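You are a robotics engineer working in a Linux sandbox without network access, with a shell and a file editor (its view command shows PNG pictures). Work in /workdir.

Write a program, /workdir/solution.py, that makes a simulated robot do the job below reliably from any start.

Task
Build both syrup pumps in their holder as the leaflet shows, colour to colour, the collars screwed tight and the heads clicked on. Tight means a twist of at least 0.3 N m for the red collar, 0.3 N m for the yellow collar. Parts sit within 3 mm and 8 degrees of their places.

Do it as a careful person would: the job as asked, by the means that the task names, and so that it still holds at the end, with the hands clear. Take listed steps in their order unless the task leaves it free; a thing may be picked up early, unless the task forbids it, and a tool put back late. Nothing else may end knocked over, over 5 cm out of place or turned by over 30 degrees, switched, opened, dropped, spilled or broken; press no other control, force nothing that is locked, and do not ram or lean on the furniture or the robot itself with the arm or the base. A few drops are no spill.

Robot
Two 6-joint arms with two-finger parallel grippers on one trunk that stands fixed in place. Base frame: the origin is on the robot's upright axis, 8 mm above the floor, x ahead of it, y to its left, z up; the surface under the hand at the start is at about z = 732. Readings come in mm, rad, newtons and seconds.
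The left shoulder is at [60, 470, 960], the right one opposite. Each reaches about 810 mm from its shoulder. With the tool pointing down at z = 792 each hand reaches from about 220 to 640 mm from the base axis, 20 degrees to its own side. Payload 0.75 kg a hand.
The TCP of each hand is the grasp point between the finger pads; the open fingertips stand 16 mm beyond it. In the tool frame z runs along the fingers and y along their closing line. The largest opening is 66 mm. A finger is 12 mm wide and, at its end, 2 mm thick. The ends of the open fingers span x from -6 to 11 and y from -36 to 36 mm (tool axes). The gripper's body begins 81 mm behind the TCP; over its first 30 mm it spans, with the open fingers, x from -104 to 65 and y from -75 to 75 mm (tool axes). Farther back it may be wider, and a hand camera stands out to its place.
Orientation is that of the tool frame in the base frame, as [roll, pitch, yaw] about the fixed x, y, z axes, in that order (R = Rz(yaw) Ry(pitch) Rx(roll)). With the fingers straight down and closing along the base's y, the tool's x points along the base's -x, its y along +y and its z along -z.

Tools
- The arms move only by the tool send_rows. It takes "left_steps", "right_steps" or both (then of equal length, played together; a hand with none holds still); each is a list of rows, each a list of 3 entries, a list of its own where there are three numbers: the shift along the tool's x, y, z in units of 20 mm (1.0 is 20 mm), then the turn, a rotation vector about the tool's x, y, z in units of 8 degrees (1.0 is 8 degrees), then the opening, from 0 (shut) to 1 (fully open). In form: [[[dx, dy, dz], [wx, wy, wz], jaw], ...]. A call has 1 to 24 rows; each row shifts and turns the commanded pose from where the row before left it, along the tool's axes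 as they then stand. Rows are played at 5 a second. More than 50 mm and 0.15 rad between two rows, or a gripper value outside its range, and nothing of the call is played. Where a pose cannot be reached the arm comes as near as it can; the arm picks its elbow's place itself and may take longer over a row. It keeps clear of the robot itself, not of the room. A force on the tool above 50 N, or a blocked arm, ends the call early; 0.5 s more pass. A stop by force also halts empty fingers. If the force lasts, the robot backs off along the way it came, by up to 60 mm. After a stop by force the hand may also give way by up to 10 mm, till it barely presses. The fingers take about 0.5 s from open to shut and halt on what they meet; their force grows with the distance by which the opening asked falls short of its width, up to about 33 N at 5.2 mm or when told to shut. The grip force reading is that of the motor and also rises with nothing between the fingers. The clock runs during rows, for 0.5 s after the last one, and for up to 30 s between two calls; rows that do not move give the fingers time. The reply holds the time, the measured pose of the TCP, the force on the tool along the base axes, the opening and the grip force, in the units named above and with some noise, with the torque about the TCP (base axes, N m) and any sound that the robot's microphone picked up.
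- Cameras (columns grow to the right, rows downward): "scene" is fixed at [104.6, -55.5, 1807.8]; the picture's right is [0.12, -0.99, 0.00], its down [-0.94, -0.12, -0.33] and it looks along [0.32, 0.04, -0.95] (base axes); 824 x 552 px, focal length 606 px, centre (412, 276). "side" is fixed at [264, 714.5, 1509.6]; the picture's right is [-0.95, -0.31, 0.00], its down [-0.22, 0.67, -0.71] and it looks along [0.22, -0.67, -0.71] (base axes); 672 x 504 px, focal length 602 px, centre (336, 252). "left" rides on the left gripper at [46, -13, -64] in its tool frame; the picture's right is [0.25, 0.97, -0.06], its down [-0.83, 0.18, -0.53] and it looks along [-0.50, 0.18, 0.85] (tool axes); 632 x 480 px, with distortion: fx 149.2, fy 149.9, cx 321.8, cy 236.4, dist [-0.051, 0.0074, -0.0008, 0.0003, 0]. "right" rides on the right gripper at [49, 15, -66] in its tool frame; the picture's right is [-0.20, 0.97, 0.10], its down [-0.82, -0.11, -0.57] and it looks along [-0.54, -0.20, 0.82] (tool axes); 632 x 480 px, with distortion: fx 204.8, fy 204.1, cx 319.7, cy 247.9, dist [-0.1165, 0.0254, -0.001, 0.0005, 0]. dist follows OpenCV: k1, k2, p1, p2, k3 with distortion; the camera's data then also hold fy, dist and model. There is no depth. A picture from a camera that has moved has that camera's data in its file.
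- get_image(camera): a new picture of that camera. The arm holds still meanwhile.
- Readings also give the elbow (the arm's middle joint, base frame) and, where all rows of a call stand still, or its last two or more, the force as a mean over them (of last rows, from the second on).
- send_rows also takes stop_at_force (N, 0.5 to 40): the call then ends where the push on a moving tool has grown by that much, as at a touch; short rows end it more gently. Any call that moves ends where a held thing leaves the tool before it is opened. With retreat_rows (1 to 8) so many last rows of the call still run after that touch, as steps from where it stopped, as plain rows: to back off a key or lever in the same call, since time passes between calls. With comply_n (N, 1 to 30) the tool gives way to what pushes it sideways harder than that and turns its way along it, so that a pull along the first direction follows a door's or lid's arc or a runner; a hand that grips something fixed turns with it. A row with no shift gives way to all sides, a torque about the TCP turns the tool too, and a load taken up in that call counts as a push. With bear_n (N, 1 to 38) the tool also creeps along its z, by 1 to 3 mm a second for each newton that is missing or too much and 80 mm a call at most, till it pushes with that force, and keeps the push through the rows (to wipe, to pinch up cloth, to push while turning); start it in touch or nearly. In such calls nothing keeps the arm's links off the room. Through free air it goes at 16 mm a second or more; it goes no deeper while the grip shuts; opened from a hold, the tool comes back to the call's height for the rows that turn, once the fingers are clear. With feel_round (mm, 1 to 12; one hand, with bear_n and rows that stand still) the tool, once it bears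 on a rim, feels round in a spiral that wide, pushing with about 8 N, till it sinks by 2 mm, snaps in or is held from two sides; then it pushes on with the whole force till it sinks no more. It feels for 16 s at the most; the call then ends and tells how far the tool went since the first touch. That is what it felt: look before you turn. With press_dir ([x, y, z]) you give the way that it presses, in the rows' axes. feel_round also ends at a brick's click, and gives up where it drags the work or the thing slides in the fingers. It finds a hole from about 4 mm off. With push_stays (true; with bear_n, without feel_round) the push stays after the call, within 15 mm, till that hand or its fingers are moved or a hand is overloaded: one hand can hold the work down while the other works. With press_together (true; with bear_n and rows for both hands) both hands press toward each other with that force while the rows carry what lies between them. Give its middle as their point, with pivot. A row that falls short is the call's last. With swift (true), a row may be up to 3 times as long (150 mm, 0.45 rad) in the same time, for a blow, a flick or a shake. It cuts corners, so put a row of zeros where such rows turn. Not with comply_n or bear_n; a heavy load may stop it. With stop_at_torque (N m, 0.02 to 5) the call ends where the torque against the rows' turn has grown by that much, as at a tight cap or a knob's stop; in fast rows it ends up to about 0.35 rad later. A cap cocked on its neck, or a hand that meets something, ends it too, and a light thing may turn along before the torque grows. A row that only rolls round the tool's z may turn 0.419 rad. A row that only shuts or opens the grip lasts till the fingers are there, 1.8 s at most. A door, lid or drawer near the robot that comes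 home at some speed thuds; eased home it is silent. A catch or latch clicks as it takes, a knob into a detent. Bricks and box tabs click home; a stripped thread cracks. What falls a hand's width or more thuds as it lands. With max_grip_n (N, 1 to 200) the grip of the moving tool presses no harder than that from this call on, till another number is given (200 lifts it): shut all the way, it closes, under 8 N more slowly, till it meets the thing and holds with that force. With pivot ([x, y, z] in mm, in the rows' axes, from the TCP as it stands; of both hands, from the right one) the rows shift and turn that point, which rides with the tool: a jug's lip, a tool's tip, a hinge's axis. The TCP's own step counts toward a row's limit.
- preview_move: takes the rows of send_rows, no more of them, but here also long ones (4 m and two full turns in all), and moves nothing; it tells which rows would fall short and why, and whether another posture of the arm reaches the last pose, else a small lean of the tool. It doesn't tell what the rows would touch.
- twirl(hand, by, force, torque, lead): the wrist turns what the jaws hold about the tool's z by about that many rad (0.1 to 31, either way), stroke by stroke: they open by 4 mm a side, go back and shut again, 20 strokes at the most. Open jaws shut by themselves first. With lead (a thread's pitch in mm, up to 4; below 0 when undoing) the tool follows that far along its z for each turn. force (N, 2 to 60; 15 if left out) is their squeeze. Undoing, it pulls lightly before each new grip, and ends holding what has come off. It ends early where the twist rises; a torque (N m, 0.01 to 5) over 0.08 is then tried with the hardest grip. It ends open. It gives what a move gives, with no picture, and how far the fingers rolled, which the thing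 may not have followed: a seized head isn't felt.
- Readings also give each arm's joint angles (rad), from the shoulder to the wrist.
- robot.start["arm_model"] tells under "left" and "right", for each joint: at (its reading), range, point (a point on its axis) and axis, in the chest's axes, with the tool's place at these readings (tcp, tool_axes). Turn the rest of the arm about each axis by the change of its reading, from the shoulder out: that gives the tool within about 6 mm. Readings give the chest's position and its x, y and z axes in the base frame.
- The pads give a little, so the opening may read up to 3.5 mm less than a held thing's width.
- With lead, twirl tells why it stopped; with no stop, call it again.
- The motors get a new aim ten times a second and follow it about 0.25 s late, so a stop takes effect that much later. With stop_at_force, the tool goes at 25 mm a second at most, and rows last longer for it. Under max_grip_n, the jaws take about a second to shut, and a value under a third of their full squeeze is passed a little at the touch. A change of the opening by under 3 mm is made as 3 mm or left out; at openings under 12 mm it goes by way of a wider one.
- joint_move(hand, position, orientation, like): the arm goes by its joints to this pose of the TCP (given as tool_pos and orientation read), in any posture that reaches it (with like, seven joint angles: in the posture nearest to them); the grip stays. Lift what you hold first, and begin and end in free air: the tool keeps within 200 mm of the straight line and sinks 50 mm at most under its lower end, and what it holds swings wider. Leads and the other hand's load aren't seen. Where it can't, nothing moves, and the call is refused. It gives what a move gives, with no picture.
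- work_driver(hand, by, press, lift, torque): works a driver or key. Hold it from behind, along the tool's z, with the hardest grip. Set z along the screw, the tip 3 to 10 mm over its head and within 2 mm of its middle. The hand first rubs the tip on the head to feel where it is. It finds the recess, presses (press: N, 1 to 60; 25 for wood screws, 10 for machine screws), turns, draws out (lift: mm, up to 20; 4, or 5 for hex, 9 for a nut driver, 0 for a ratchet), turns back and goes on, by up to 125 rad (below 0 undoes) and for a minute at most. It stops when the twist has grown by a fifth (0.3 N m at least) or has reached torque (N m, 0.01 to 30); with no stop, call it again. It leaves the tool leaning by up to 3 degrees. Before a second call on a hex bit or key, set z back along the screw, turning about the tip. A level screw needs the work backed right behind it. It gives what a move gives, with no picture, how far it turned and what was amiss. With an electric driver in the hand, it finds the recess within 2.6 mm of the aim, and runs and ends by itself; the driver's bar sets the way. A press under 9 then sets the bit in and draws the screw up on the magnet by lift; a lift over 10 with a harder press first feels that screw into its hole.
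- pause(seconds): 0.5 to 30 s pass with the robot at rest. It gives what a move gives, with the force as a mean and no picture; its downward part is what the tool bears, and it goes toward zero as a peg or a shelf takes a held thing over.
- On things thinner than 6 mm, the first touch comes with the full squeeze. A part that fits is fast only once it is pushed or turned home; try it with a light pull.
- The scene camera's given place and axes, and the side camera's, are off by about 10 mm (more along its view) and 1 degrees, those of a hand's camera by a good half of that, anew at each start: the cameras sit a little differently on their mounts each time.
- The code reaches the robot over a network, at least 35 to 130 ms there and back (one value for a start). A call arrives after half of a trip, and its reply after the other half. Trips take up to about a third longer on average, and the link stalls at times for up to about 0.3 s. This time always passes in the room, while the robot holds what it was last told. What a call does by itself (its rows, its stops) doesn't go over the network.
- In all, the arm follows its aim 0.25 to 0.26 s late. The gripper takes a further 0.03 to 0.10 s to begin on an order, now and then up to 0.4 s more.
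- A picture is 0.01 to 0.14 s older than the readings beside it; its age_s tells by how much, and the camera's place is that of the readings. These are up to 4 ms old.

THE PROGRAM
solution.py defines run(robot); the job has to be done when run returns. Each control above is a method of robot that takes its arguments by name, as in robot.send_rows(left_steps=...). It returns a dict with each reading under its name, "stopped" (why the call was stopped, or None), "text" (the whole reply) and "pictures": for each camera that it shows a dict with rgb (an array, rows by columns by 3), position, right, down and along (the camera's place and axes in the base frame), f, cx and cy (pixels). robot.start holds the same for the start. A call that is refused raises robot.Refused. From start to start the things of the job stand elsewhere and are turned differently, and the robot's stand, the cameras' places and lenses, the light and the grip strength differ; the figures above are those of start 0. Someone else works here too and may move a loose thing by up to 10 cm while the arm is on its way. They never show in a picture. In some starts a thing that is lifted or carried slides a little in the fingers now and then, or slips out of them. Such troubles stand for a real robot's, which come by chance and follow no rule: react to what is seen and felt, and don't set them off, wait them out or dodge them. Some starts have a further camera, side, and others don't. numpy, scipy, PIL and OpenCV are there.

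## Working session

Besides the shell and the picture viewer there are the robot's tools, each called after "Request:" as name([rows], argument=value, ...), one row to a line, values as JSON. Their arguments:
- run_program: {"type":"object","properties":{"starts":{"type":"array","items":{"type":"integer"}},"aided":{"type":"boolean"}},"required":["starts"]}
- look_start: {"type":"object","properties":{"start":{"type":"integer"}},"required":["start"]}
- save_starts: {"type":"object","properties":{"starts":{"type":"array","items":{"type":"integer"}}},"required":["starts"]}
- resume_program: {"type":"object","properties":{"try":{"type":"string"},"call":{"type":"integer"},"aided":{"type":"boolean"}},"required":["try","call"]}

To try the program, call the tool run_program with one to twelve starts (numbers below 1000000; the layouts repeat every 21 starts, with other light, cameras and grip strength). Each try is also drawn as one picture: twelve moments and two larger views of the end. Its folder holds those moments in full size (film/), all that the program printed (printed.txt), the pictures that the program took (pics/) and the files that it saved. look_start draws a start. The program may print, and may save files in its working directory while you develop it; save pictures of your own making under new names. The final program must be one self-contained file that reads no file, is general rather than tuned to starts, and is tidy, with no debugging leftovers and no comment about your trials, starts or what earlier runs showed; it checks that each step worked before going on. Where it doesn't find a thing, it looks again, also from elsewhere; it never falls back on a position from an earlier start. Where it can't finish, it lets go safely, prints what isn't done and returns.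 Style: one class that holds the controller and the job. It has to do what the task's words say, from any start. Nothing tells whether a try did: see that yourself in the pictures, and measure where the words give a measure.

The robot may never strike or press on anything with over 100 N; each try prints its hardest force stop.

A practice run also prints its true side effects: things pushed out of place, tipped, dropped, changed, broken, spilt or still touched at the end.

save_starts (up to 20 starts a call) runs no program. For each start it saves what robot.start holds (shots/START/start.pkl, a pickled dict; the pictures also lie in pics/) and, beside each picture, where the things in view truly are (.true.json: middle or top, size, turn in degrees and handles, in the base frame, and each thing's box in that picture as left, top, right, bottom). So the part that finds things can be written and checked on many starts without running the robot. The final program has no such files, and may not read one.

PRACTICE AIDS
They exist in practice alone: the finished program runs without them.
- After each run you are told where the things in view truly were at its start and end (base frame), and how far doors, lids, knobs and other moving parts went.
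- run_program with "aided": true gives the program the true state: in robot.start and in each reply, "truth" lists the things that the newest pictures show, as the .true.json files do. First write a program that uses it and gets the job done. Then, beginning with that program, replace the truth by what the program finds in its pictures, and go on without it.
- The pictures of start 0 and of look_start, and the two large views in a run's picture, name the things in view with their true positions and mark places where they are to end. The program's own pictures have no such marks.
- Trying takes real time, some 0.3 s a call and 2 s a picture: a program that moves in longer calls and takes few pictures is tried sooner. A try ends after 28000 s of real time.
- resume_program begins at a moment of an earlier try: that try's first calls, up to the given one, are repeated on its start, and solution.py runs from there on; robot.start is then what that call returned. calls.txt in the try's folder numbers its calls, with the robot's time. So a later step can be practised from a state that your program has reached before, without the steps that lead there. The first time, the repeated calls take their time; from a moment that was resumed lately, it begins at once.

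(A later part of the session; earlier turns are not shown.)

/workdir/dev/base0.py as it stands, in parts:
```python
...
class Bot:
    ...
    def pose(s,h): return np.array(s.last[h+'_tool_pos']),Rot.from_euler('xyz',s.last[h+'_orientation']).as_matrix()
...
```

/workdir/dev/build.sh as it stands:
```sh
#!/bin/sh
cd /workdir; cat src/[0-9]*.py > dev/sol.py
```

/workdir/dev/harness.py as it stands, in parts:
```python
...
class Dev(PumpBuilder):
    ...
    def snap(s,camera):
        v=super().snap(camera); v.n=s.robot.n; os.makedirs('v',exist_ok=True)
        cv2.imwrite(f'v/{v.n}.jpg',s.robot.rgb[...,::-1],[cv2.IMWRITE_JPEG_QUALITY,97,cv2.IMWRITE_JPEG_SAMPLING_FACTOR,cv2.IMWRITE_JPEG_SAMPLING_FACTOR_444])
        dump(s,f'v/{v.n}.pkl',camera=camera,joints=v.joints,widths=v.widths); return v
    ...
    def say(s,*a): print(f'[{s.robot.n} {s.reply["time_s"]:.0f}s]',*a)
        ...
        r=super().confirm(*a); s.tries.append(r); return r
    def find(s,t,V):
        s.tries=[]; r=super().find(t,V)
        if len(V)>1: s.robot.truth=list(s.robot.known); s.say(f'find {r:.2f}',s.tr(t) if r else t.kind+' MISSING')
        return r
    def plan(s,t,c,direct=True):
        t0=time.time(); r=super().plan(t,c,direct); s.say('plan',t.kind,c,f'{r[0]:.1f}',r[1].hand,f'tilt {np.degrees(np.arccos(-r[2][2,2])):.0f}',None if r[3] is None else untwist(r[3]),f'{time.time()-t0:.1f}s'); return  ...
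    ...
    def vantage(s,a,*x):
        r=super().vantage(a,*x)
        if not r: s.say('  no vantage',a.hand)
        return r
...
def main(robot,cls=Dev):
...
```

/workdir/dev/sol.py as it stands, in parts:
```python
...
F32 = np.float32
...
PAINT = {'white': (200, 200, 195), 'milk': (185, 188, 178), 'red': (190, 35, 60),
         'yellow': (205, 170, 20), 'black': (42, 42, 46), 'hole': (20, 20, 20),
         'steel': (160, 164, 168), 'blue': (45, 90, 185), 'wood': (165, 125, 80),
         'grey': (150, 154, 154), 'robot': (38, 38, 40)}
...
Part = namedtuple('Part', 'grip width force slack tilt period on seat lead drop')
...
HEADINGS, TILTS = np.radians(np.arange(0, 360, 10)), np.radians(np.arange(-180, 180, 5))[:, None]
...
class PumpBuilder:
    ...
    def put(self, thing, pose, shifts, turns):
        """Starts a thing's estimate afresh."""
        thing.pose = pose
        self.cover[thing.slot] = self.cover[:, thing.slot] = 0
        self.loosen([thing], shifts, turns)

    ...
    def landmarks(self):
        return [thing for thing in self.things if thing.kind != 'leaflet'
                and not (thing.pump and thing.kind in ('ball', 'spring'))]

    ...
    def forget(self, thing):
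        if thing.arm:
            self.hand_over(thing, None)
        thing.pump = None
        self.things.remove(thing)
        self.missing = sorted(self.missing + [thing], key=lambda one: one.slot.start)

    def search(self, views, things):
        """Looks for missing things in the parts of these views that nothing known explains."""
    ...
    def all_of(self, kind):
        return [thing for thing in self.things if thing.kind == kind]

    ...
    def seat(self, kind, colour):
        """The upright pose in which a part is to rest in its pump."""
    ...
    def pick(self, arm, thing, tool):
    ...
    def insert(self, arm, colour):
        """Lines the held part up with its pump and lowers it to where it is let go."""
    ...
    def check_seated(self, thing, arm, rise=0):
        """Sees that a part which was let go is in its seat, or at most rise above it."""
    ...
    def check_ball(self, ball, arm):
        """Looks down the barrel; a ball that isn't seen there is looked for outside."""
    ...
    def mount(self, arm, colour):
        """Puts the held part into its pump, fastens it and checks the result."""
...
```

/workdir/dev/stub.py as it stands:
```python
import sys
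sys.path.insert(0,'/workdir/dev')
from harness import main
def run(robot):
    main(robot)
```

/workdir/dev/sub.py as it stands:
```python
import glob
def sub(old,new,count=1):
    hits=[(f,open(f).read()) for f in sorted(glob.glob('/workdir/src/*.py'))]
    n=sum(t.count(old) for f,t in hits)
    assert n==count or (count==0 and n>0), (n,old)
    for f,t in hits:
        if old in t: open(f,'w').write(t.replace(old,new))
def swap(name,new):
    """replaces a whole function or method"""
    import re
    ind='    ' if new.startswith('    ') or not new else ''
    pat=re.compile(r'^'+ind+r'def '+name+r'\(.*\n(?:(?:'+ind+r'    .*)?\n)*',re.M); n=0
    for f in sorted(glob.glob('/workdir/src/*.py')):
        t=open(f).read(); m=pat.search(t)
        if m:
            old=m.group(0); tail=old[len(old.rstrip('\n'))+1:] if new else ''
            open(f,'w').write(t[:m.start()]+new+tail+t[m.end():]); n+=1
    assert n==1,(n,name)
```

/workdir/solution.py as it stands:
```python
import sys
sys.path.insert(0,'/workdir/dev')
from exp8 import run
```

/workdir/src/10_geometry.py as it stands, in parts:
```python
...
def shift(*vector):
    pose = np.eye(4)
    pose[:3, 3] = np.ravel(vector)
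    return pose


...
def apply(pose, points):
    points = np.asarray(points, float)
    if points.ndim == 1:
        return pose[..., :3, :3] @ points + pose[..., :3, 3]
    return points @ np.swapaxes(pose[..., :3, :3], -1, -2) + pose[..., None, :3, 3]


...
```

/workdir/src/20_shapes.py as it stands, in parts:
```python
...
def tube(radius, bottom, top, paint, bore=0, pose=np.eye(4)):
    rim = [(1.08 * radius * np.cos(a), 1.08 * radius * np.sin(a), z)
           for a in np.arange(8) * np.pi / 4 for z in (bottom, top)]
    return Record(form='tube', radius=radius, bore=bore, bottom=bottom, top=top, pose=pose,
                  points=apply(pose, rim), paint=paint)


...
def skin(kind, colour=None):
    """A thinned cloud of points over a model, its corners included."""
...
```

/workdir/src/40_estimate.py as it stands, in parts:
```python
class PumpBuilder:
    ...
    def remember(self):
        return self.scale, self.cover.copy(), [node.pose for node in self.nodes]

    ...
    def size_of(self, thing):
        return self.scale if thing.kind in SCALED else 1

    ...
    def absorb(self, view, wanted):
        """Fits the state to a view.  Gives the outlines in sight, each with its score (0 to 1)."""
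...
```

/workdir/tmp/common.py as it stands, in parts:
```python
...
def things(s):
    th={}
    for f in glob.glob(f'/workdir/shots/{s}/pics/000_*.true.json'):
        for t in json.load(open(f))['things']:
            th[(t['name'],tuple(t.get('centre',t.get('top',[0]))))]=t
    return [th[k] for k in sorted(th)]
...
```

```bash
cd /workdir && export OPENBLAS_NUM_THREADS=1 && cat > tmp/e1.py <<'E'
import sys,re; sys.path.insert(0,'/workdir/dev')
from sub import sub, swap
sub('''(model, pose in the camera's frame, size) over a box of a view's pixels."""''','''(model, pose from the camera, size, light) over a box of pixels."""''')
sub('for index, (shape, pose, size) in enumerate(items):','for index, (shape, pose, size, light) in enumerate(items):')
sub('np.outer(0.72 + 0.28 * facing[hit], F32(PAINT[solid.paint]))','np.outer(0.72 + 0.28 * facing[hit], F32(PAINT[solid.paint]) * light)')
sub('''                  @ thing.pose, self.size_of(thing)) for thing in wanted + others]''','''                  @ thing.pose, self.size_of(thing), SHADE.get(thing.kind, 1) if thing.arm else 1)
                 for thing in wanted + others]''')
sub('for shape, pose, size in items[:len(wanted)]]','for shape, pose, size, _ in items[:len(wanted)]]')
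sub('GRID_CELL = 3\n',"SHADE = {'ball': 0.55}                                       # the light that reaches it when held\nGRID_CELL = 3\n")
E
python tmp/e1.py && sh dev/build.sh
cat > dev/exp8.py <<'E'
from harness import *
class E(Dev):
    def build(s):
        L=s.arms['left']; R=s.arms['right']
        ball=min(s.all_of('ball'),key=lambda t:-t.pose[1,3]); P=ball.pose[:3,3].copy()
        def views():
          for slope,d in ((70,110),(50,110),(5,120)):
            s.vantage(L,P,(d,d+20,d+40,d+70),(slope,slope-5)); v=s.snap('left'); s.absorb(v,s.landmarks()); s.say('view',v.n)
        views()
        m,arm,T,_=s.plan(ball,'red'); s.pick(arm,ball,T@shift(-2.6*Z)); s.mount(arm,'red'); s.say('done')
        views()
def run(robot): main(robot,E)
E
```

```text
(no output)
```

Request:
resume_program(try="018_start1", call=175, aided=true)

```text
start 1: the program ran to its end; ended at 353 s after 35 calls; force stops 0; side effects: none; picture: runs/024_start1/film.png
truly, at the start (base frame, mm): strawberry bottle middle [451.0, 210.0, 795.0], turned 5.0 degrees; pump barrel middle [500.0, 324.0, 797.0], turned 1.0 degrees; valve ball middle [570.0, 154.0, 772.0], turned -116.0 degrees; pump spring middle [533.0, 413.0, 761.0], turned -178.0 degrees; pump plunger middle [415.0, 128.0, 773.0], turned 13.0 degrees; mango bottle middle [377.0, -530.0, 795.0], turned 2.0 degrees; pump barrel middle [612.0, -251.0, 797.0], turned -127.0 degrees; valve ball middle [490.0, -215.0, 772.0], turned -90.0 degrees; pump spring middle [632.0, 40.0, 761.0], turned 122.0 degrees; pump plunger middle [348.0, -346.0, 773.0], turned 149.0 degrees; red collar middle [658.0, 145.0, 760.0], turned 152.0 degrees; red pump head middle [315.0, -102.0, 757.0], turned 60.0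 degrees; yellow collar middle [735.0, -407.0, 760.0], turned -1.0 degrees; yellow pump head middle [405.0, -69.0, 757.0], turned -154.0 degrees; drying rack middle [490.0, -306.0, 763.0], turned -90.0 degrees; drying rack middle [611.0, 235.0, 763.0], turned -116.0 degrees
truly, at the end (base frame, mm): strawberry bottle middle [521.0, 20.0, 800.0], turned -6.0 degrees; pump barrel middle [521.0, 20.0, 810.0], turned -67.0 degrees; valve ball middle [521.0, 20.0, 802.0], turned -140.0 degrees; pump spring middle [533.0, 413.0, 761.0], turned -178.0 degrees; pump plunger middle [415.0, 128.0, 773.0], turned 13.0 degrees; mango bottle middle [510.0, -86.0, 800.0], turned 83.0 degrees; pump barrel middle [511.0, -86.0, 810.0], turned -103.0 degrees; valve ball middle [490.0, -215.0, 772.0], turned -90.0 degrees; pump spring middle [632.0, 40.0, 761.0], turned 122.0 degrees; pump plunger middle [348.0, -346.0, 773.0], turned 149.0 degrees; red collar middle [658.0, 145.0, 760.0], turned 152.0 degrees; red pump head middle [315.0, -102.0, 757.0], turned 60.0 degrees; yellow collar middle [735.0, -407.0, 760.0], turned -1.0 degrees; yellow pump head middle [405.0, -69.0, 757.0], turned -154.0 degrees; drying rack middle [611.0, 235.0, 763.0], turned -117.0 degrees; drying rack middle [490.0, -306.0, 763.0], turned -90.0 degrees
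```

```bash
cd /workdir && d=$(ls -d runs/* | tail -1); echo $d; cat $d/log.txt | tr -s ' '
```

```text
runs/024_start1
[177 297s] view 177
[179 300s] view 179
[182 309s] view 182
[182 309s] plan ball red -1.6 left tilt 25 None 0.1s
[185 320s] look1 0.88 [0.88] ball at [563.1 161.7 20.6] ax [-0. 0.] ERR [ 6.9 -7.7 0.8] moved 0.1 0.1
[187 322s] look1 0.85 [0.85] ball at [563. 161.7 20.6] ax [-0. 0.] ERR [ 7. -7.7 0.8] moved 0.0 0.0
[190 325s] settle [-0.8 0.5 -1.7] -> [ 0.1 0.3 -0.6] 1
[191 327s] grip 11.5 12.5
[193 329s] look1 0.71 [0.71] ball at [562.8 160.2 45.2] ax [-0. 0.6] ERR [ 7.2 -7.3 1.2] moved 0.7 0.3
[197 337s] look2 0.74 [0.74] ball at [515.6 28.3 145.2] ax [0.1 0. ] ERR [ 6.4 -7.3 0.2] moved 0.5 0.2
[201 340s] look2 0.71 [0.71] ball at [515.2 26.6 123.1] ax [0.2 0.1] ERR [ 5.7 -6.6 0.4] moved 0.3 0.5
[201 340s] settle [0. 0.1 0.8] -> [0. 0.1 0.8] 0
[203 342s] lower 1.7/2N -1.3/3N xy [0.1 0.2]
[205 342s] look2 0.66 [0.66] ball at [515.3 26.5 118.4] ax [-0.4 0.3] ERR [ 5.7 -7.5 1. ] moved 0.0 0.4
Traceback (most recent call last):
 File "/workdir/dev/harness.py", line 90, in main
 b.build()
 ~~~~~~~^^
 File "/workdir/dev/exp8.py", line 10, in build
 m,arm,T,_=s.plan(ball,'red'); s.pick(arm,ball,T@shift(-2.6*Z)); s.mount(arm,'red'); s.say('done')
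 ~~~~~~~^^^^^^^^^^^
 File "/workdir/dev/sol.py", line 1844, in mount
 self.check_ball(thing, arm)
 ~~~~~~~~~~~~~~~^^^^^^^^^^^^
 File "/workdir/dev/sol.py", line 1736, in check_ball
 raise RuntimeError('the ball is not in its barrel')
RuntimeError: the ball is not in its barrel
END cpu 4 MB 217
```

```bash
cd /workdir && export OPENBLAS_NUM_THREADS=1 && ls runs/024_start1/v | tail -2; python dev/show.py 36 024_1:ball:177r,177,179r,182r,193r,200r,210r,210h
```

```text
210.jpg
210.pkl
177 left ball0.32/0.65/91
```

View /workdir/tmp/a.png

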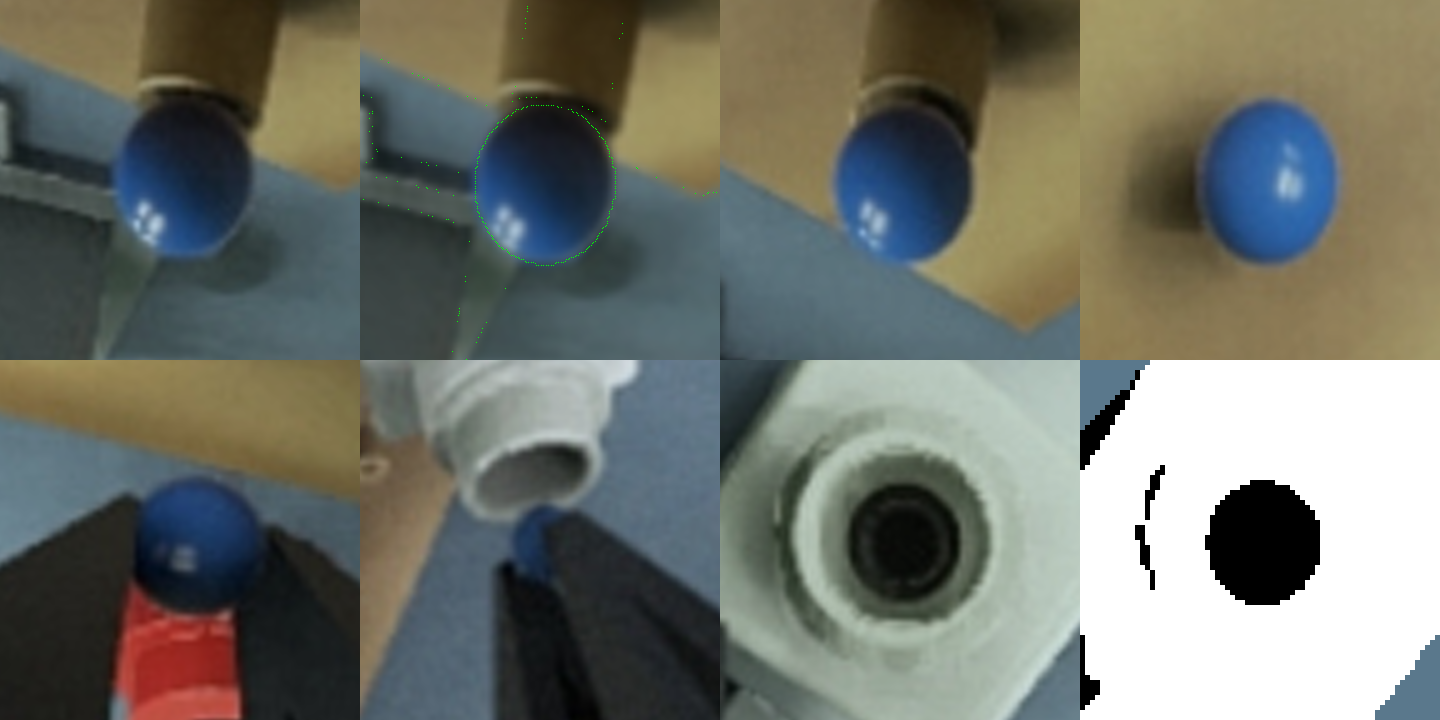

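```bash
cd /workdir && export OPENBLAS_NUM_THREADS=1 && cat > tmp/e1.py <<'E'
import sys,re; sys.path.insert(0,'/workdir/dev')
from sub import sub, swap
sub("tube(4, 10, 20, 'wood', 0, shift(85 * X))","tube(5.5, 10, 20.7, 'wood', 0, shift(85 * X))")
sub("'ball': Part(6, 12, 12, 2, 180, 10, 'barrel', 35.4, 0, 64.6)","'ball': Part(6, 12, 7, 0, 180, 10, 'barrel', 35.4, 0, 63.5)")
sub('''        ground = apply(pose, self.scale * skin(''','''        if thing.kind == 'ball':                             # any deeper, and they pinch its post
            edges = np.where(abs(TILTS) < 0.7, 2.5 * Z, 3.8 * np.sign(TILTS) * X)
            tools = tools @ np.array([[shift(-edge)] for edge in edges])
        ground = apply(pose, self.scale * skin(''')
swap('check_ball','''    def check_dropped_in(self, thing):
        """A part that fell down the barrel is out of sight; it must not turn up beside it."""
        colour = thing.pump
        views = [self.snap(camera) for camera in self.lenses]
        self.forget(thing)
        self.search(views, [thing], 0.5)
        if thing in self.things:
            raise RuntimeError(f'the {thing.kind} fell beside its barrel')
        self.missing.remove(thing)
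        self.things.append(thing)
        self.put(thing, self.seat(thing.kind, colour), 0, 0)
        thing.pump = colour
''')
sub('''            self.put(thing, self.seat(thing.kind, colour), 0, 0)
        else:
            self.check_seated(thing, arm, 8 * (thing.kind == 'collar'))
        if thing.kind == 'ball':
            self.check_ball(thing, arm)
''','''            self.check_dropped_in(thing)
        else:
            self.check_seated(thing, arm, 8 * (thing.kind == 'collar'))
''')
sub('def search(self, views, things):','def search(self, views, things, needed=0.27):')
sub('self.find(thing, views) else','self.find(thing, views, needed) else')
sub('def find(self, thing, views):','def find(self, thing, views, needed):')
sub('self.remember(), 0.27 if len(views) > 1 else 0.55, None','self.remember(), needed, None')
sub('''        self.search(views, [thing for thing in self.missing if thing.colour or thing.kind == 'rack'])''',
'''        self.search(views, [one for one in self.missing if one.colour or one.kind == 'rack'], 0.55)''')
E
python tmp/e1.py && sh dev/build.sh; sed -i 's/def find(s,t,V):/def find(s,t,V,nd):/; s/super().find(t,V)/super().find(t,V,nd)/' dev/harness.py; cp dev/stub.py solution.py
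```

```text
(no output)
```

Request:
resume_program(try="018_start1", call=175, aided=true)

```text
start 1: the program ran to its end; ended at 1106 s after 607 calls; force stops 0; side effects: none; picture: runs/025_start1/film.png
truly, at the start (base frame, mm): strawberry bottle middle [451.0, 210.0, 795.0], turned 5.0 degrees; pump barrel middle [500.0, 324.0, 797.0], turned 1.0 degrees; valve ball middle [570.0, 154.0, 772.0], turned -116.0 degrees; pump spring middle [533.0, 413.0, 761.0], turned -178.0 degrees; pump plunger middle [415.0, 128.0, 773.0], turned 13.0 degrees; mango bottle middle [377.0, -530.0, 795.0], turned 2.0 degrees; pump barrel middle [612.0, -251.0, 797.0], turned -127.0 degrees; valve ball middle [490.0, -215.0, 772.0], turned -90.0 degrees; pump spring middle [632.0, 40.0, 761.0], turned 122.0 degrees; pump plunger middle [348.0, -346.0, 773.0], turned 149.0 degrees; red collar middle [658.0, 145.0, 760.0], turned 152.0 degrees; red pump head middle [315.0, -102.0, 757.0], turned 60.0 degrees; yellow collar middle [735.0, -407.0, 760.0], turned -1.0 degrees; yellow pump head middle [405.0, -69.0, 757.0], turned -154.0 degrees; drying rack middle [490.0, -306.0, 763.0], turned -90.0 degrees; drying rack middle [611.0, 235.0, 763.0], turned -116.0 degrees
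truly, at the end (base frame, mm): strawberry bottle middle [521.0, 20.0, 800.0], turned -7.0 degrees; pump barrel middle [521.0, 20.0, 810.0], turned -64.0 degrees; valve ball middle [521.0, 20.0, 802.0], turned -97.0 degrees; pump spring middle [522.0, 19.0, 827.0], turned 81.0 degrees; pump plunger middle [521.0, 20.0, 871.0], turned -40.0 degrees; mango bottle middle [510.0, -86.0, 800.0], turned 82.0 degrees; pump barrel middle [510.0, -86.0, 810.0], turned -106.0 degrees; valve ball middle [510.0, -86.0, 802.0], turned -79.0 degrees; pump spring middle [511.0, -85.0, 827.0], turned 109.0 degrees; pump plunger middle [510.0, -86.0, 871.0], turned 80.0 degrees; red collar middle [521.0, 20.0, 852.0], turned 132.0 degrees; red pump head middle [507.0, 22.0, 900.0], turned -96.0 degrees; yellow collar middle [510.0, -86.0, 852.0], turned 79.0 degrees; yellow pump head middle [496.0, -84.0, 900.0], turned -97.0 degrees; drying rack middle [490.0, -306.0, 763.0], turned -90.0 degrees
```

```bash
cd /workdir && d=$(ls -d runs/* | tail -1); echo $d; cat $d/log.txt | tr -s ' ' | grep -v '\] plan' | head -150
```

```text
runs/025_start1
[175 293s] CHECKPOINT ball red
[178 303s] look1 0.89 [0.89] ball at [562.9 161.4 20.6] ax [-0. 0.] ERR [ 7.1 -7.4 0.8] moved 0.1 0.1
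[180 305s] look1 0.79 [0.79] ball at [563. 161.4 20.6] ax [-0. 0.] ERR [ 7. -7.4 0.9] moved 0.1 0.0
[182 308s] settle [0.3 0.4 0.5] -> [0.3 0.4 0.5] 0
[183 309s] grip 11.8 5.8
[185 311s] look1 0.66 [0.66] ball at [564. 159.4 48.1] ax [-0.1 0.9] ERR [ 7. -7.5 0.3] moved 0.1 0.6
[189 319s] look2 0.77 [0.77] ball at [515.4 28.9 143. ] ax [-0.2 0. ] ERR [ 5.6 -6.9 0.4] moved 0.1 0.7
[193 322s] look2 0.67 [0.67] ball at [515.4 26.5 122.6] ax [0. 0.1] ERR [ 5.6 -6.5 0.9] moved 0.2 0.6
[193 322s] settle [-0.1 0.2 0.4] -> [-0.1 0.2 0.4] 0
[196 325s] lower 1.1/2N 1.1/3N 0.7/2N xy [ 0.1 -0.9]
[198 325s] look2 0.51 [0.41, 0.44, 0.51] ball at [518.4 23.6 112.9] ax [ 1. -0.8] ERR [ 2.5 -4.5 3.6] moved 5.0 1.3
red pump: the ball did not go in; trying again
[203 331s] look2 0.77 [0.54, 0.77] ball at [511.8 27.5 146.5] ax [-1.2 1.8] ERR [ 4.4 -5.7 2. ] moved 3.2 2.2
[207 334s] look2 0.68 [0.68] ball at [513.9 27.9 122.1] ax [ 0.6 -0.2] ERR [ 5. -6.9 1.4] moved 1.0 0.6
[210 336s] settle [ 0.3 1.8 -0. ] -> [-0.2 -0.2 0.3] 3
[211 337s] lower 0.5/2N xy [ 0. -0.4]
[213 337s] look2 0.61 [0.54, 0.61, 0.6] ball at [513.4 25.6 119. ] ax [0.2 0.4] ERR [ 5.6 -6.7 1.4] moved 1.0 0.4
[218 341s] find 0.00 ball MISSING
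[218 341s] CHECKPOINT ball yellow
[221 350s] look1 0.87 [0.87] ball at [ 486. -208.9 20.7] ax [-0. -0.] ERR [ 4. -6.1 0.7] moved 0.3 0.3
[223 352s] look1 0.68 [0.68] ball at [ 486.1 -209. 20.7] ax [-0. -0.] ERR [ 3.9 -6. 0.7] moved 0.2 0.0
[226 356s] settle [-0.8 -1.3 -0.1] -> [0.1 0.1 0.5] 1
[227 358s] grip 11.8 8.0
[229 359s] look1 0.80 [0.8] ball at [ 484.9 -209.1 44.9] ax [ 0.2 -0.3] ERR [ 3.1 -6.8 1.6] moved 0.5 1.5
[233 368s] look2 0.68 [0.68] ball at [505.3 -81.6 143.3] ax [ 0. -0.1] ERR [ 4.7 -7.4 1.1] moved 0.3 0.6
[237 371s] look2 0.59 [0.59, 0.6, 0.62] ball at [505.2 -80.1 120.7] ax [ 0.2 -0.1] ERR [ 4.8 -6.9 1.7] moved 0.3 0.2
[238 372s] settle [-0.1 -0.2 -1.5] -> [-0. 0.2 0.6] 1
[239 373s] lower -0.6/2N xy [-0.5 0.1]
[241 373s] look2 0.48 [0.48, 0.49, 0.5] ball at [505.1 -79.5 117.1] ax [ 0.1 -0. ] ERR [ 3.9 -7.5 2.3] moved 0.2 0.2
[246 376s] find 0.00 ball MISSING
[246 376s] CHECKPOINT spring red
[249 387s] look1 0.62 [0.62, 0.62, 0.63] spring at [522.7 420.1 0.5] ax [-0.2 -0.1] ERR [10.4 -7. 0.6] moved 0.4 0.2
[251 389s] look1 0.50 [0.5, 0.5, 0.53] spring at [522.7 420.1 0.4] ax [-0.3 -0.2] ERR [10.3 -7.1 0.7] moved 0.1 0.1
[254 393s] settle [-1.7 1.3 -2. ] -> [0.4 0.1 0.1] 1
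[255 394s] grip 17.4 6.4
[257 396s] look1 0.44 [0.44, 0.43, 0.41] spring at [524.1 419.3 23.8] ax [-1.9 -2. ] ERR [10.4 -6.7 1.3] moved 1.8 2.8
[262 407s] look2 0.47 [0.47, 0.49, 0.5] spring at [515.1 26. 144. ] ax [-0.3 0.5] ERR [ 6. -6.2 1.2] moved 1.0 0.9
[266 410s] look2 0.63 [0.63, 0.64, 0.6] spring at [513.3 26. 121.4] ax [ 1.1 -0.6] ERR [ 6.4 -6.9 0.7] moved 0.7 1.7
[272 415s] settle [-1.1 0.6 -0.8] -> [-0. 0. -0.2] 6
[274 418s] lower 8.1/0N 1.0/-1N xy [-0.2 -0.3]
[276 418s] look2 0.41 [0.41, 0.41, 0.41] spring at [514.2 25. 107.5] ax [0.3 0.1] ERR [ 5.8 -6.1 0.7] moved 0.1 0.4
[281 421s] find 0.00 spring MISSING
[281 421s] CHECKPOINT spring yellow
[284 430s] look1 0.65 [0.65, 0.65] spring at [626.2 47. -0.2] ax [-0.6 -0.3] ERR [ 5.9 -6.9 1.4] moved 0.1 0.1
[286 432s] look1 0.46 [0.46, 0.47, 0.47] spring at [626.4 46.9 -0.2] ax [-0.6 -0.3] ERR [ 5.7 -6.9 1.5] moved 0.2 0.0
[288 435s] settle [ 0.2 0.6 -0.4] -> [ 0.2 0.6 -0.4] 0
[289 437s] grip 17.1 9.5
[291 439s] look1 0.44 [0.36, 0.44, 0.36] spring at [626.3 47.2 20.1] ax [-0.6 -2.1] ERR [ 3.8 -5.6 1.2] moved 3.6 1.6
[295 447s] look2 0.53 [0.36, 0.53, 0.44] spring at [505.4 -74.4 143.1] ax [ 1.5 -0.6] ERR [ 5.2 -5.4 0.2] moved 3.2 1.6
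[299 450s] look2 0.46 [0.46, 0.36, 0.37] spring at [504.4 -79.8 121.1] ax [ 0.6 -0.3] ERR [ 4.4 -5.1 0.2] moved 0.4 0.4
[304 455s] settle [-1.1 -0.1 -1. ] -> [ 0.1 0.5 -0.8] 5
[306 457s] lower 1.6/1N -2.4/2N xy [0.1 0.1]
[308 457s] look2 0.47 [0.47, 0.5, 0.48] spring at [505.8 -80. 104.1] ax [ 0.5 -0.4] ERR [ 5. -4.9 0.2] moved 0.4 0.3
[313 460s] find 0.00 spring MISSING
[313 460s] CHECKPOINT plunger red
[316 470s] look1 0.84 [0.84] plunger at [407.9 134. 0.2] ax [ 0. -0.2] ERR [ 7.1 -5.9 1.2] moved 0.3 0.0
[318 472s] look1 0.89 [0.89] plunger at [408. 134. 0.2] ax [-0. -0.2] ERR [ 7. -5.9 1.2] moved 0.2 0.0
[321 476s] settle [-0.7 -0.9 -0.5] -> [ 0.1 -0.4 -0.4] 1
[322 477s] grip 9.5 19.8
[324 479s] look1 0.88 [0.88] plunger at [409.6 133.5 24.8] ax [-1.6 -0.2] ERR [ 6.2 -5.4 1.6] moved 1.2 1.6
[328 488s] look2 0.88 [0.88] plunger at [513.6 27.3 143.9] ax [ 0.7 -0.5] ERR [ 6.1 -6.1 1.5] moved 1.2 0.8
[332 491s] look2 0.76 [0.76] plunger at [513.6 26.9 118.1] ax [ 1.4 -0.9] ERR [ 5.8 -7.5 2.3] moved 1.3 1.4
[341 499s] settle [-1. 1. -3.6] -> [ 0.2 1.1 -1. ] 9
[344 502s] lower 12.5/-0N 2.0/3N 0.3/2N xy [-0. -0.5]
[346 502s] look2 0.72 [0.72] plunger at [515. 25. 97.9] ax [-0.4 0.3] ERR [ 5.2 -7.1 1.4] moved 0.4 0.4
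[350 505s] look2 0.86 [0.86] plunger at [515.4 24.8 98. ] ax [-0.4 0.4] ERR [ 5.8 -7. 1.4] moved 0.4 0.3
[350 505s] CHECKPOINT plunger yellow
[353 514s] look1 0.83 [0.83] plunger at [ 345.8 -340.9 0.2] ax [0.1 0.2] ERR [ 2.2 -5.1 1.2] moved 0.6 0.1
[355 516s] look1 0.86 [0.86] plunger at [ 345.7 -340.7 0.2] ax [0.1 0. ] ERR [ 2.3 -5.3 1.2] moved 0.3 0.2
[357 519s] settle [-0.4 -0.3 -0.3] -> [-0.4 -0.3 -0.3] 0
[358 520s] grip 9.5 20.3
[360 522s] look1 0.84 [0.84] plunger at [ 346.4 -339.6 25. ] ax [-0. -1.6] ERR [ 2.6 -5.7 1.3] moved 1.6 1.8
[364 532s] look2 0.80 [0.8] plunger at [505.4 -82.2 141.9] ax [0.3 0.1] ERR [ 4.5 -6.9 1.4] moved 0.3 0.2
[368 534s] look2 0.65 [0.56, 0.65, 0.68] plunger at [504.2 -81.9 120.6] ax [1.8 1.2] ERR [ 4.9 -6.7 1.8] moved 1.0 2.1
[371 537s] settle [-1.2 -1.7 -1.6] -> [-0.3 0.4 0.6] 3
[376 543s] lower 16.4/0N 9.7/0N 2.6/-1N 2.5/-1N -0.3/6N xy [1.1 0.2]
[378 543s] look2 0.68 [0.68] plunger at [507.3 -79.6 97.5] ax [-0.8 -0.6] ERR [ 5. -7.2 1.8] moved 0.2 0.5
[382 546s] look2 0.85 [0.85] plunger at [507.1 -79.3 97.7] ax [-0.8 -0.4] ERR [ 4.3 -7.5 1.7] moved 0.4 0.3
[382 546s] CHECKPOINT collar red
[385 555s] look1 0.87 [0.87] collar at [650.5 152.8 -0. ] ax [-0.4 -0.1] ERR [ 7.6 -7.7 1.1] moved 0.1 0.0
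[387 557s] look1 0.69 [0.69] collar at [650.5 152.7 -0. ] ax [-0.4 -0.1] ERR [ 7.6 -7.7 1.1] moved 0.1 0.0
[390 560s] settle [ 0.9 -0.4 0.8] -> [-0.1 0.3 -0.1] 1
[391 562s] grip 42.8 33.3
[393 563s] look1 0.67 [0.67] collar at [650.7 153.1 24.4] ax [-0. -0.2] ERR [ 7.3 -8. 1.6] moved 0.5 0.4
[397 572s] look2 0.76 [0.76] collar at [515.1 30.3 174.6] ax [ 0.7 -0.6] ERR [ 5.7 -6.1 1.5] moved 0.1 0.2
[401 576s] look2 0.74 [0.74] collar at [515.5 24.9 132.3] ax [ 0.3 -0.2] ERR [ 5.4 -6.9 0.7] moved 0.1 0.3
[402 577s] settle [ 0.8 -0.2 0.6] -> [-0.2 0.4 -0.4] 1
[406 582s] lower 23.7/1N 15.8/2N 5.8/2N -0.5/2N xy [1. 0.]
[408 582s] look2 0.72 [0.72] collar at [515.9 26.4 98. ] ax [ 0.6 -0.4] ERR [ 5.9 -6.3 1. ] moved 0.1 0.2
[412 585s] look2 0.78 [0.78] collar at [516.1 26.2 98.1] ax [-0.4 -0. ] ERR [ 6. -6.2 0.9] moved 0.3 1.1
[415 594s] look1 0.71 [0.71] collar at [516.2 26.2 97.9] ax [-0.2 -0. ] ERR [ 5.9 -6.1 1.1] moved 0.2 0.2
[417 596s] look1 0.71 [0.71] collar at [516.2 26.3 97.9] ax [-0.2 0.1] ERR [ 5.9 -6.3 1.1] moved 0.1 0.1
[419 599s] settle [-0.1 -0.1 0.1] -> [-0.1 -0.1 0.1] 0
[420 600s] grip 42.1 32.8
[429 610s] stroke left 90 14 14 11 1 1 11 9 15 18 w 42.1 off [-0.1 -0.6 1. ]
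[432 616s] look1 0.67 [0.67] collar at [515.7 26.5 97.2] ax [ 0.2 -0. ] ERR [ 5.3 -6.5 0.7] moved 0.9 0.4
[434 618s] grip 42.1 33.0
[443 629s] stroke left 90 14 10 6 3 0 12 13 13 15 w 42.1 off [ 0.3 -0.3 1.4]
[446 634s] look1 0.69 [0.69] collar at [515.7 26.7 96.5] ax [0.3 0. ] ERR [ 6.2 -6.8 0.4] moved 0.8 1.2
[448 637s] grip 41.9 33.4
[457 648s] stroke left 90 13 10 3 1 9 13 16 13 21 w 41.9 off [ 1. 0.3 -0.4]
[460 652s] look1 0.70 [0.7] collar at [515.7 27. 95.7] ax [0.5 0.2] ERR [ 6.2 -7. 1.2] moved 0.8 0.9
[462 655s] grip 42.0 33.1
[471 666s] stroke left 90 13 11 7 4 5 11 12 11 16 w 42.0 off [ 0.3 -1.5 3.6]
[474 670s] look1 0.71 [0.71] collar at [515.6 27. 94.7] ax [0.6 0.2] ERR [ 6.2 -7. 1.2] moved 1.1 0.2
[476 673s] grip 41.9 33.4
[485 684s] stroke left 90 15 12 8 4 5 7 15 15 16 w 41.9 off [ 0.6 -2.5 4.4]
[488 689s] look1 0.67 [0.67] collar at [516.4 26.7 94.3] ax [0.8 0.2] ERR [ 5.4 -6.7 0.5] moved 0.9 0.3
[490 692s] grip 41.7 32.4
[499 703s] stroke left 90 17 12 5 5 6 10 12 13 16 w 41.7 off [-0.1 -0.7 0.6]
[502 708s] look1 0.65 [0.65] collar at [515.5 26.8 93.2] ax [0.8 0.2] ERR [ 5.3 -6.8 0.6] moved 1.4 0.4
[504 711s] grip 41.6 32.4
[513 721s] stroke left 90 16 13 8 3 2 9 12 17 14 w 41.6 off [ 0. -1.3 0.5]
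[516 726s] look1 0.59 [0.59, 0.6, 0.62] collar at [515.4 27. 92.4] ax [0.9 0.3] ERR [ 6.3 -7.1 1.4] moved 0.9 0.3
[518 729s] grip 41.6 32.8
[527 739s] stroke left 90 18 13 10 7 2 12 13 27 40 w 41.6 off [ 1.1 0.2 -0.4]
[530 744s] look1 0.64 [0.64, 0.62, 0.58] collar at [515. 27.1 91.7] ax [0.8 0.2] ERR [ 5.7 -7.1 1. ] moved 0.8 0.3
[532 746s] grip 41.6 32.7
[535 749s] stroke left 9 37 51 66 w 41.6 off [1.3 1.3 1.4]
[539 753s] look2 0.70 [0.7] collar at [515.8 26.7 91.4] ax [0.6 0.2] ERR [ 6.1 -6.8 1.3] moved 0.9 0.4
[539 753s] CHECKPOINT collar yellow
[542 763s] look1 0.00 [0.0, 0.0, 0.0] collar at [ 733. -398.3 -0. ] ax [-0.1 0.1] ERR [ 39.1 -55.7 0.8] moved 0.0 0.0
yellow pump: the collar is not where it was seen; trying again
[558 800s] find 0.88 collar at [ 769.8 -444.1 -0.1] ax [-0.1 0.1] ERR [ 2.2 -9.9 0.9]
[560 807s] look1 0.84 [0.84] collar at [ 769.8 -444.1 -0.2] ax [-0.1 0. ] ERR [ 2.2 -9.9 0.9] moved 0.1 0.0
[562 809s] look1 0.69 [0.69] collar at [ 769.8 -444.1 -0.2] ax [-0.2 0.1] ERR [ 2.2 -10. 0.9] moved 0.1 0.3
[564 812s] settle [-0. 0.1 0.6] -> [-0. 0.1 0.6] 0
[565 813s] grip 42.8 33.2
[567 815s] look1 0.53 [0.53, 0.5, 0.52] collar at [ 767.2 -444.3 22.3] ax [1.8 0.1] ERR [ 2.3 -9.8 0.4] moved 1.2 1.1
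[572 827s] look2 0.75 [0.75] collar at [502.4 -81. 176.7] ax [ 0.5 -0.3] ERR [ 4.5 -7. 1. ] moved 0.3 0.6
[576 830s] look2 0.75 [0.75] collar at [506.3 -78.8 133.4] ax [ 0. -0.2] ERR [ 4.7 -7.1 1.3] moved 0.2 0.6
[579 833s] settle [0.3 1. 1.9] -> [-0. 0.2 0.4] 3
[585 840s] lower 25.1/2N 17.5/3N 10.0/2N 2.6/3N 1.1/3N -0.4/3N xy [-0.4 -0.5]
[587 840s] look2 0.82 [0.82] collar at [504.6 -80. 98.2] ax [-0.2 0. ] ERR [ 4.4 -7. 0.5] moved 0.1 0.2
[591 843s] look2 0.76 [0.76] collar at [505. -79.6 98.2] ax [-0.5 -0.9] ERR [ 5.1 -6.2 0.5] moved 0.6 1.0
[594 852s] look1 0.61 [0.61, 0.61, 0.62] collar at [505.1 -79.6 98.3] ax [ 0. -0.2] ERR [ 4.9 -6.3 0.5] moved 0.1 0.3
[596 854s] look1 0.60 [0.6, 0.62, 0.57] collar at [505. -79.6 97.8] ax [ 0.2 -0.4] ERR [ 5. -6.3 1. ] moved 0.5 0.2
[598 857s] settle [ 0.8 -0.3 -0.7] -> [ 0.8 -0.3 -0.7] 0
[599 859s] grip 42.7 32.7
[610 872s] stroke right 120 9 13 6 6 2 2 6 7 10 6 9 w 42.7 off [-0.2 0.7 -0.1]
[613 878s] look1 0.66 [0.66] collar at [504.5 -79.1 96.8] ax [ 0.3 -0.5] ERR [ 5.5 -6.7 0.9] moved 1.2 0.8
[615 881s] grip 42.8 33.4
[626 894s] stroke right 120 15 10 5 6 7 4 5 4 5 9 12 w 42.8 off [-0.3 1.4 0.3]
[629 900s] look1 0.62 [0.62, 0.63, 0.63] collar at [504.5 -78.7 96. ] ax [ 0.3 -0.6] ERR [ 5.5 -6.2 0.7] moved 0.9 0.7
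[631 903s] grip 42.7 33.1
[642 916s] stroke right 120 11 11 8 3 3 0 7 11 7 11 11 w 42.7 off [-0.2 0. -0. ]
[645 922s] look1 0.55 [0.55, 0.6, 0.55] collar at [504.4 -78.9 94.9] ax [ 0.4 -0.6] ERR [ 4.5 -6.9 0.8] moved 1.1 0.6
[647 925s] grip 42.4 33.0
[658 938s] stroke right 120 11 11 8 7 5 -1 4 11 8 15 13 w 42.4 off [-0.3 -0.2 -0.1]
[661 944s] look1 0.49 [0.49, 0.46, 0.47] collar at [504.1 -79.5 93.8] ax [ 0.4 -0.5] ERR [ 4.8 -6.4 0.9] moved 1.3 1.1
```

```bash
cd /workdir && export OPENBLAS_NUM_THREADS=1; cp -r src tmp/src_025; d=$(ls -d runs/* | tail -1); cat $d/log.txt | tr -s ' ' | grep -v '\] plan' | tail -n +151; python dev/show.py 36 025_1:ball:192,197r,197,198 025_1:spring:251r,251,257r,257,265r,265,266r,266
```

```text
[663 947s] grip 42.4 33.1
[674 960s] stroke right 120 11 11 5 9 7 5 6 7 11 7 9 w 42.4 off [1.1 0.1 0.4]
[677 967s] look1 0.55 [0.55, 0.56, 0.53] collar at [504.2 -79.7 92.9] ax [ 0.3 -0.3] ERR [ 4.7 -6.3 0.8] moved 1.0 0.3
[679 970s] grip 42.6 33.0
[690 983s] stroke right 120 18 14 12 5 3 4 5 9 10 7 23 w 41.9 off [0.5 1. 4.6]
[693 990s] look1 0.54 [0.44, 0.47, 0.54] collar at [504.5 -79.5 91.8] ax [ 0.3 -0.1] ERR [ 5.4 -6.5 1. ] moved 1.2 0.4
[695 993s] grip 41.6 33.4
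[697 995s] stroke right 14 9 77 w 41.7 off [-1.2 0.4 1. ]
[701 998s] look2 0.69 [0.69] collar at [504.7 -78.9 91.7] ax [-0. -0.4] ERR [ 5.3 -7. 1.1] moved 0.6 0.9
[701 998s] CHECKPOINT head red
[704 1006s] look1 0.61 [0.61, 0.62, 0.64] head at [297.8 -89.9 0.2] ax [ 0.1 -0.1] yaw 150 ERR [ 5.2 -5.2 0.8] tyaw 60.0 moved 0.3 0.4
[706 1008s] look1 0.59 [0.59, 0.59, 0.59] head at [297.9 -89.9 0.2] ax [ 0.1 -0.1] yaw 150 ERR [ 5.1 -5.2 0.9] tyaw 60.0 moved 0.1 0.1
[713 1014s] settle [1.7 1.8 1.9] -> [-0.5 0.5 -0.5] 5
[714 1016s] grip 28.3 33.2
[716 1017s] look1 0.36 [0.36, 0.36, 0.36] head at [296.6 -90.1 24. ] ax [ 0.4 -0.5] yaw 150 ERR [ 5.4 -4.9 1.2] tyaw 60.0 moved 0.2 0.8
[722 1034s] look2 0.61 [0.61, 0.63, 0.62] head at [515.9 27.4 175.5] ax [-0.5 0. ] yaw -6 ERR [ 5. -6.9 1.6] tyaw -96.0 moved 0.1 0.5
[726 1038s] look2 0.62 [0.62, 0.62, 0.63] head at [516.5 26.2 157.5] ax [0.3 0.4] yaw -5 ERR [ 5.2 -6.5 1.5] tyaw -96.0 moved 0.1 0.4
[729 1041s] settle [ 0.7 -0.5 -0.5] -> [-0.3 0.2 -0.5] 3
[732 1044s] lower 2.5/0N 2.3/-1N -0.6/0N xy [-0.1 0.3]
[734 1044s] look2 0.66 [0.66] head at [515.9 27.2 148.2] ax [-0. -0.3] yaw -6 ERR [ 4.8 -6.6 1.9] tyaw -96.0 moved 0.1 0.1
 [737] heard: snap
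[737 1047s] press -0.5/3N -1.7/7N -5.4/7N
[740 1048s] look2 0.65 [0.65] head at [516.5 26.8 142.5] ax [-0. -0.2] yaw -6 ERR [ 5.3 -6.1 1.6] tyaw -96.0 moved 0.1 0.2
[744 1052s] look2 0.70 [0.7] head at [515.5 26.9 142.8] ax [-0.2 -0.3] yaw -5 ERR [ 5.3 -6.2 1.4] tyaw -96.0 moved 1.0 0.3
[744 1052s] CHECKPOINT head yellow
[747 1062s] look1 0.84 [0.84] head at [406.4 -76.4 0.1] ax [-0.1 0.1] yaw -64 ERR [ 4.7 -5. 1.1] tyaw -154.0 moved 0.1 0.1
[749 1064s] look1 0.74 [0.74] head at [406.4 -76.5 0.1] ax [-0.1 0.1] yaw -64 ERR [ 4.7 -4.9 1.1] tyaw -154.0 moved 0.1 0.0
[751 1066s] settle [ 0.1 -0.2 0.7] -> [ 0.1 -0.2 0.7] 0
[752 1068s] grip 28.3 32.7
[754 1069s] look1 0.62 [0.62, 0.65, 0.63] head at [405.9 -77.5 24.2] ax [0.2 0.3] yaw -65 ERR [ 4.9 -5. 1. ] tyaw -155.0 moved 0.8 0.5
[758 1080s] look2 0.74 [0.74] head at [505.2 -77.5 178.7] ax [-0.1 -0.3] yaw -6 ERR [ 4.5 -6. 1.4] tyaw -96.0 moved 0.1 0.3
[762 1082s] look2 0.73 [0.73] head at [504.5 -81.5 158.2] ax [0.4 0.5] yaw -6 ERR [ 4.1 -6. 0.8] tyaw -96.0 moved 0.0 0.2
[767 1087s] settle [ 0.1 -1.8 0.8] -> [-0.5 -0.3 0.7] 5
[770 1090s] lower 3.5/-0N 3.1/1N -2.8/5N xy [0.2 0.8]
[772 1090s] look2 0.69 [0.69] head at [504.8 -78.9 145.4] ax [-0.2 -0.3] yaw -6 ERR [ 3.9 -6.3 1.8] tyaw -96.0 moved 0.0 0.2
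 [773] heard: snap
[773 1091s] press -1.3/1N
[776 1092s] look2 0.66 [0.66] head at [505.4 -79.1 142.9] ax [-0.2 -0.1] yaw -6 ERR [ 4.3 -6.4 1.3] tyaw -97.0 moved 0.2 0.2
[780 1096s] look2 0.74 [0.74] head at [505.1 -79.1 143.2] ax [-0.4 -0.2] yaw -6 ERR [ 4.7 -6.2 1. ] tyaw -97.0 moved 0.5 0.4
Both pumps are built.
END cpu 45 MB 259
192 right ball0.97/0.84/26
197 right ball0.21/0.88/24
198 left ball0.65/0.81/59 ball0.89/0.60/20
251 left spri0.56/0.88/284
257 left spri0.56/0.56/288
265 right spri0.83/0.93/42 spri0.45/0.91/92
266 left spri0.54/0.61/252 spri0.82/0.89/143
```

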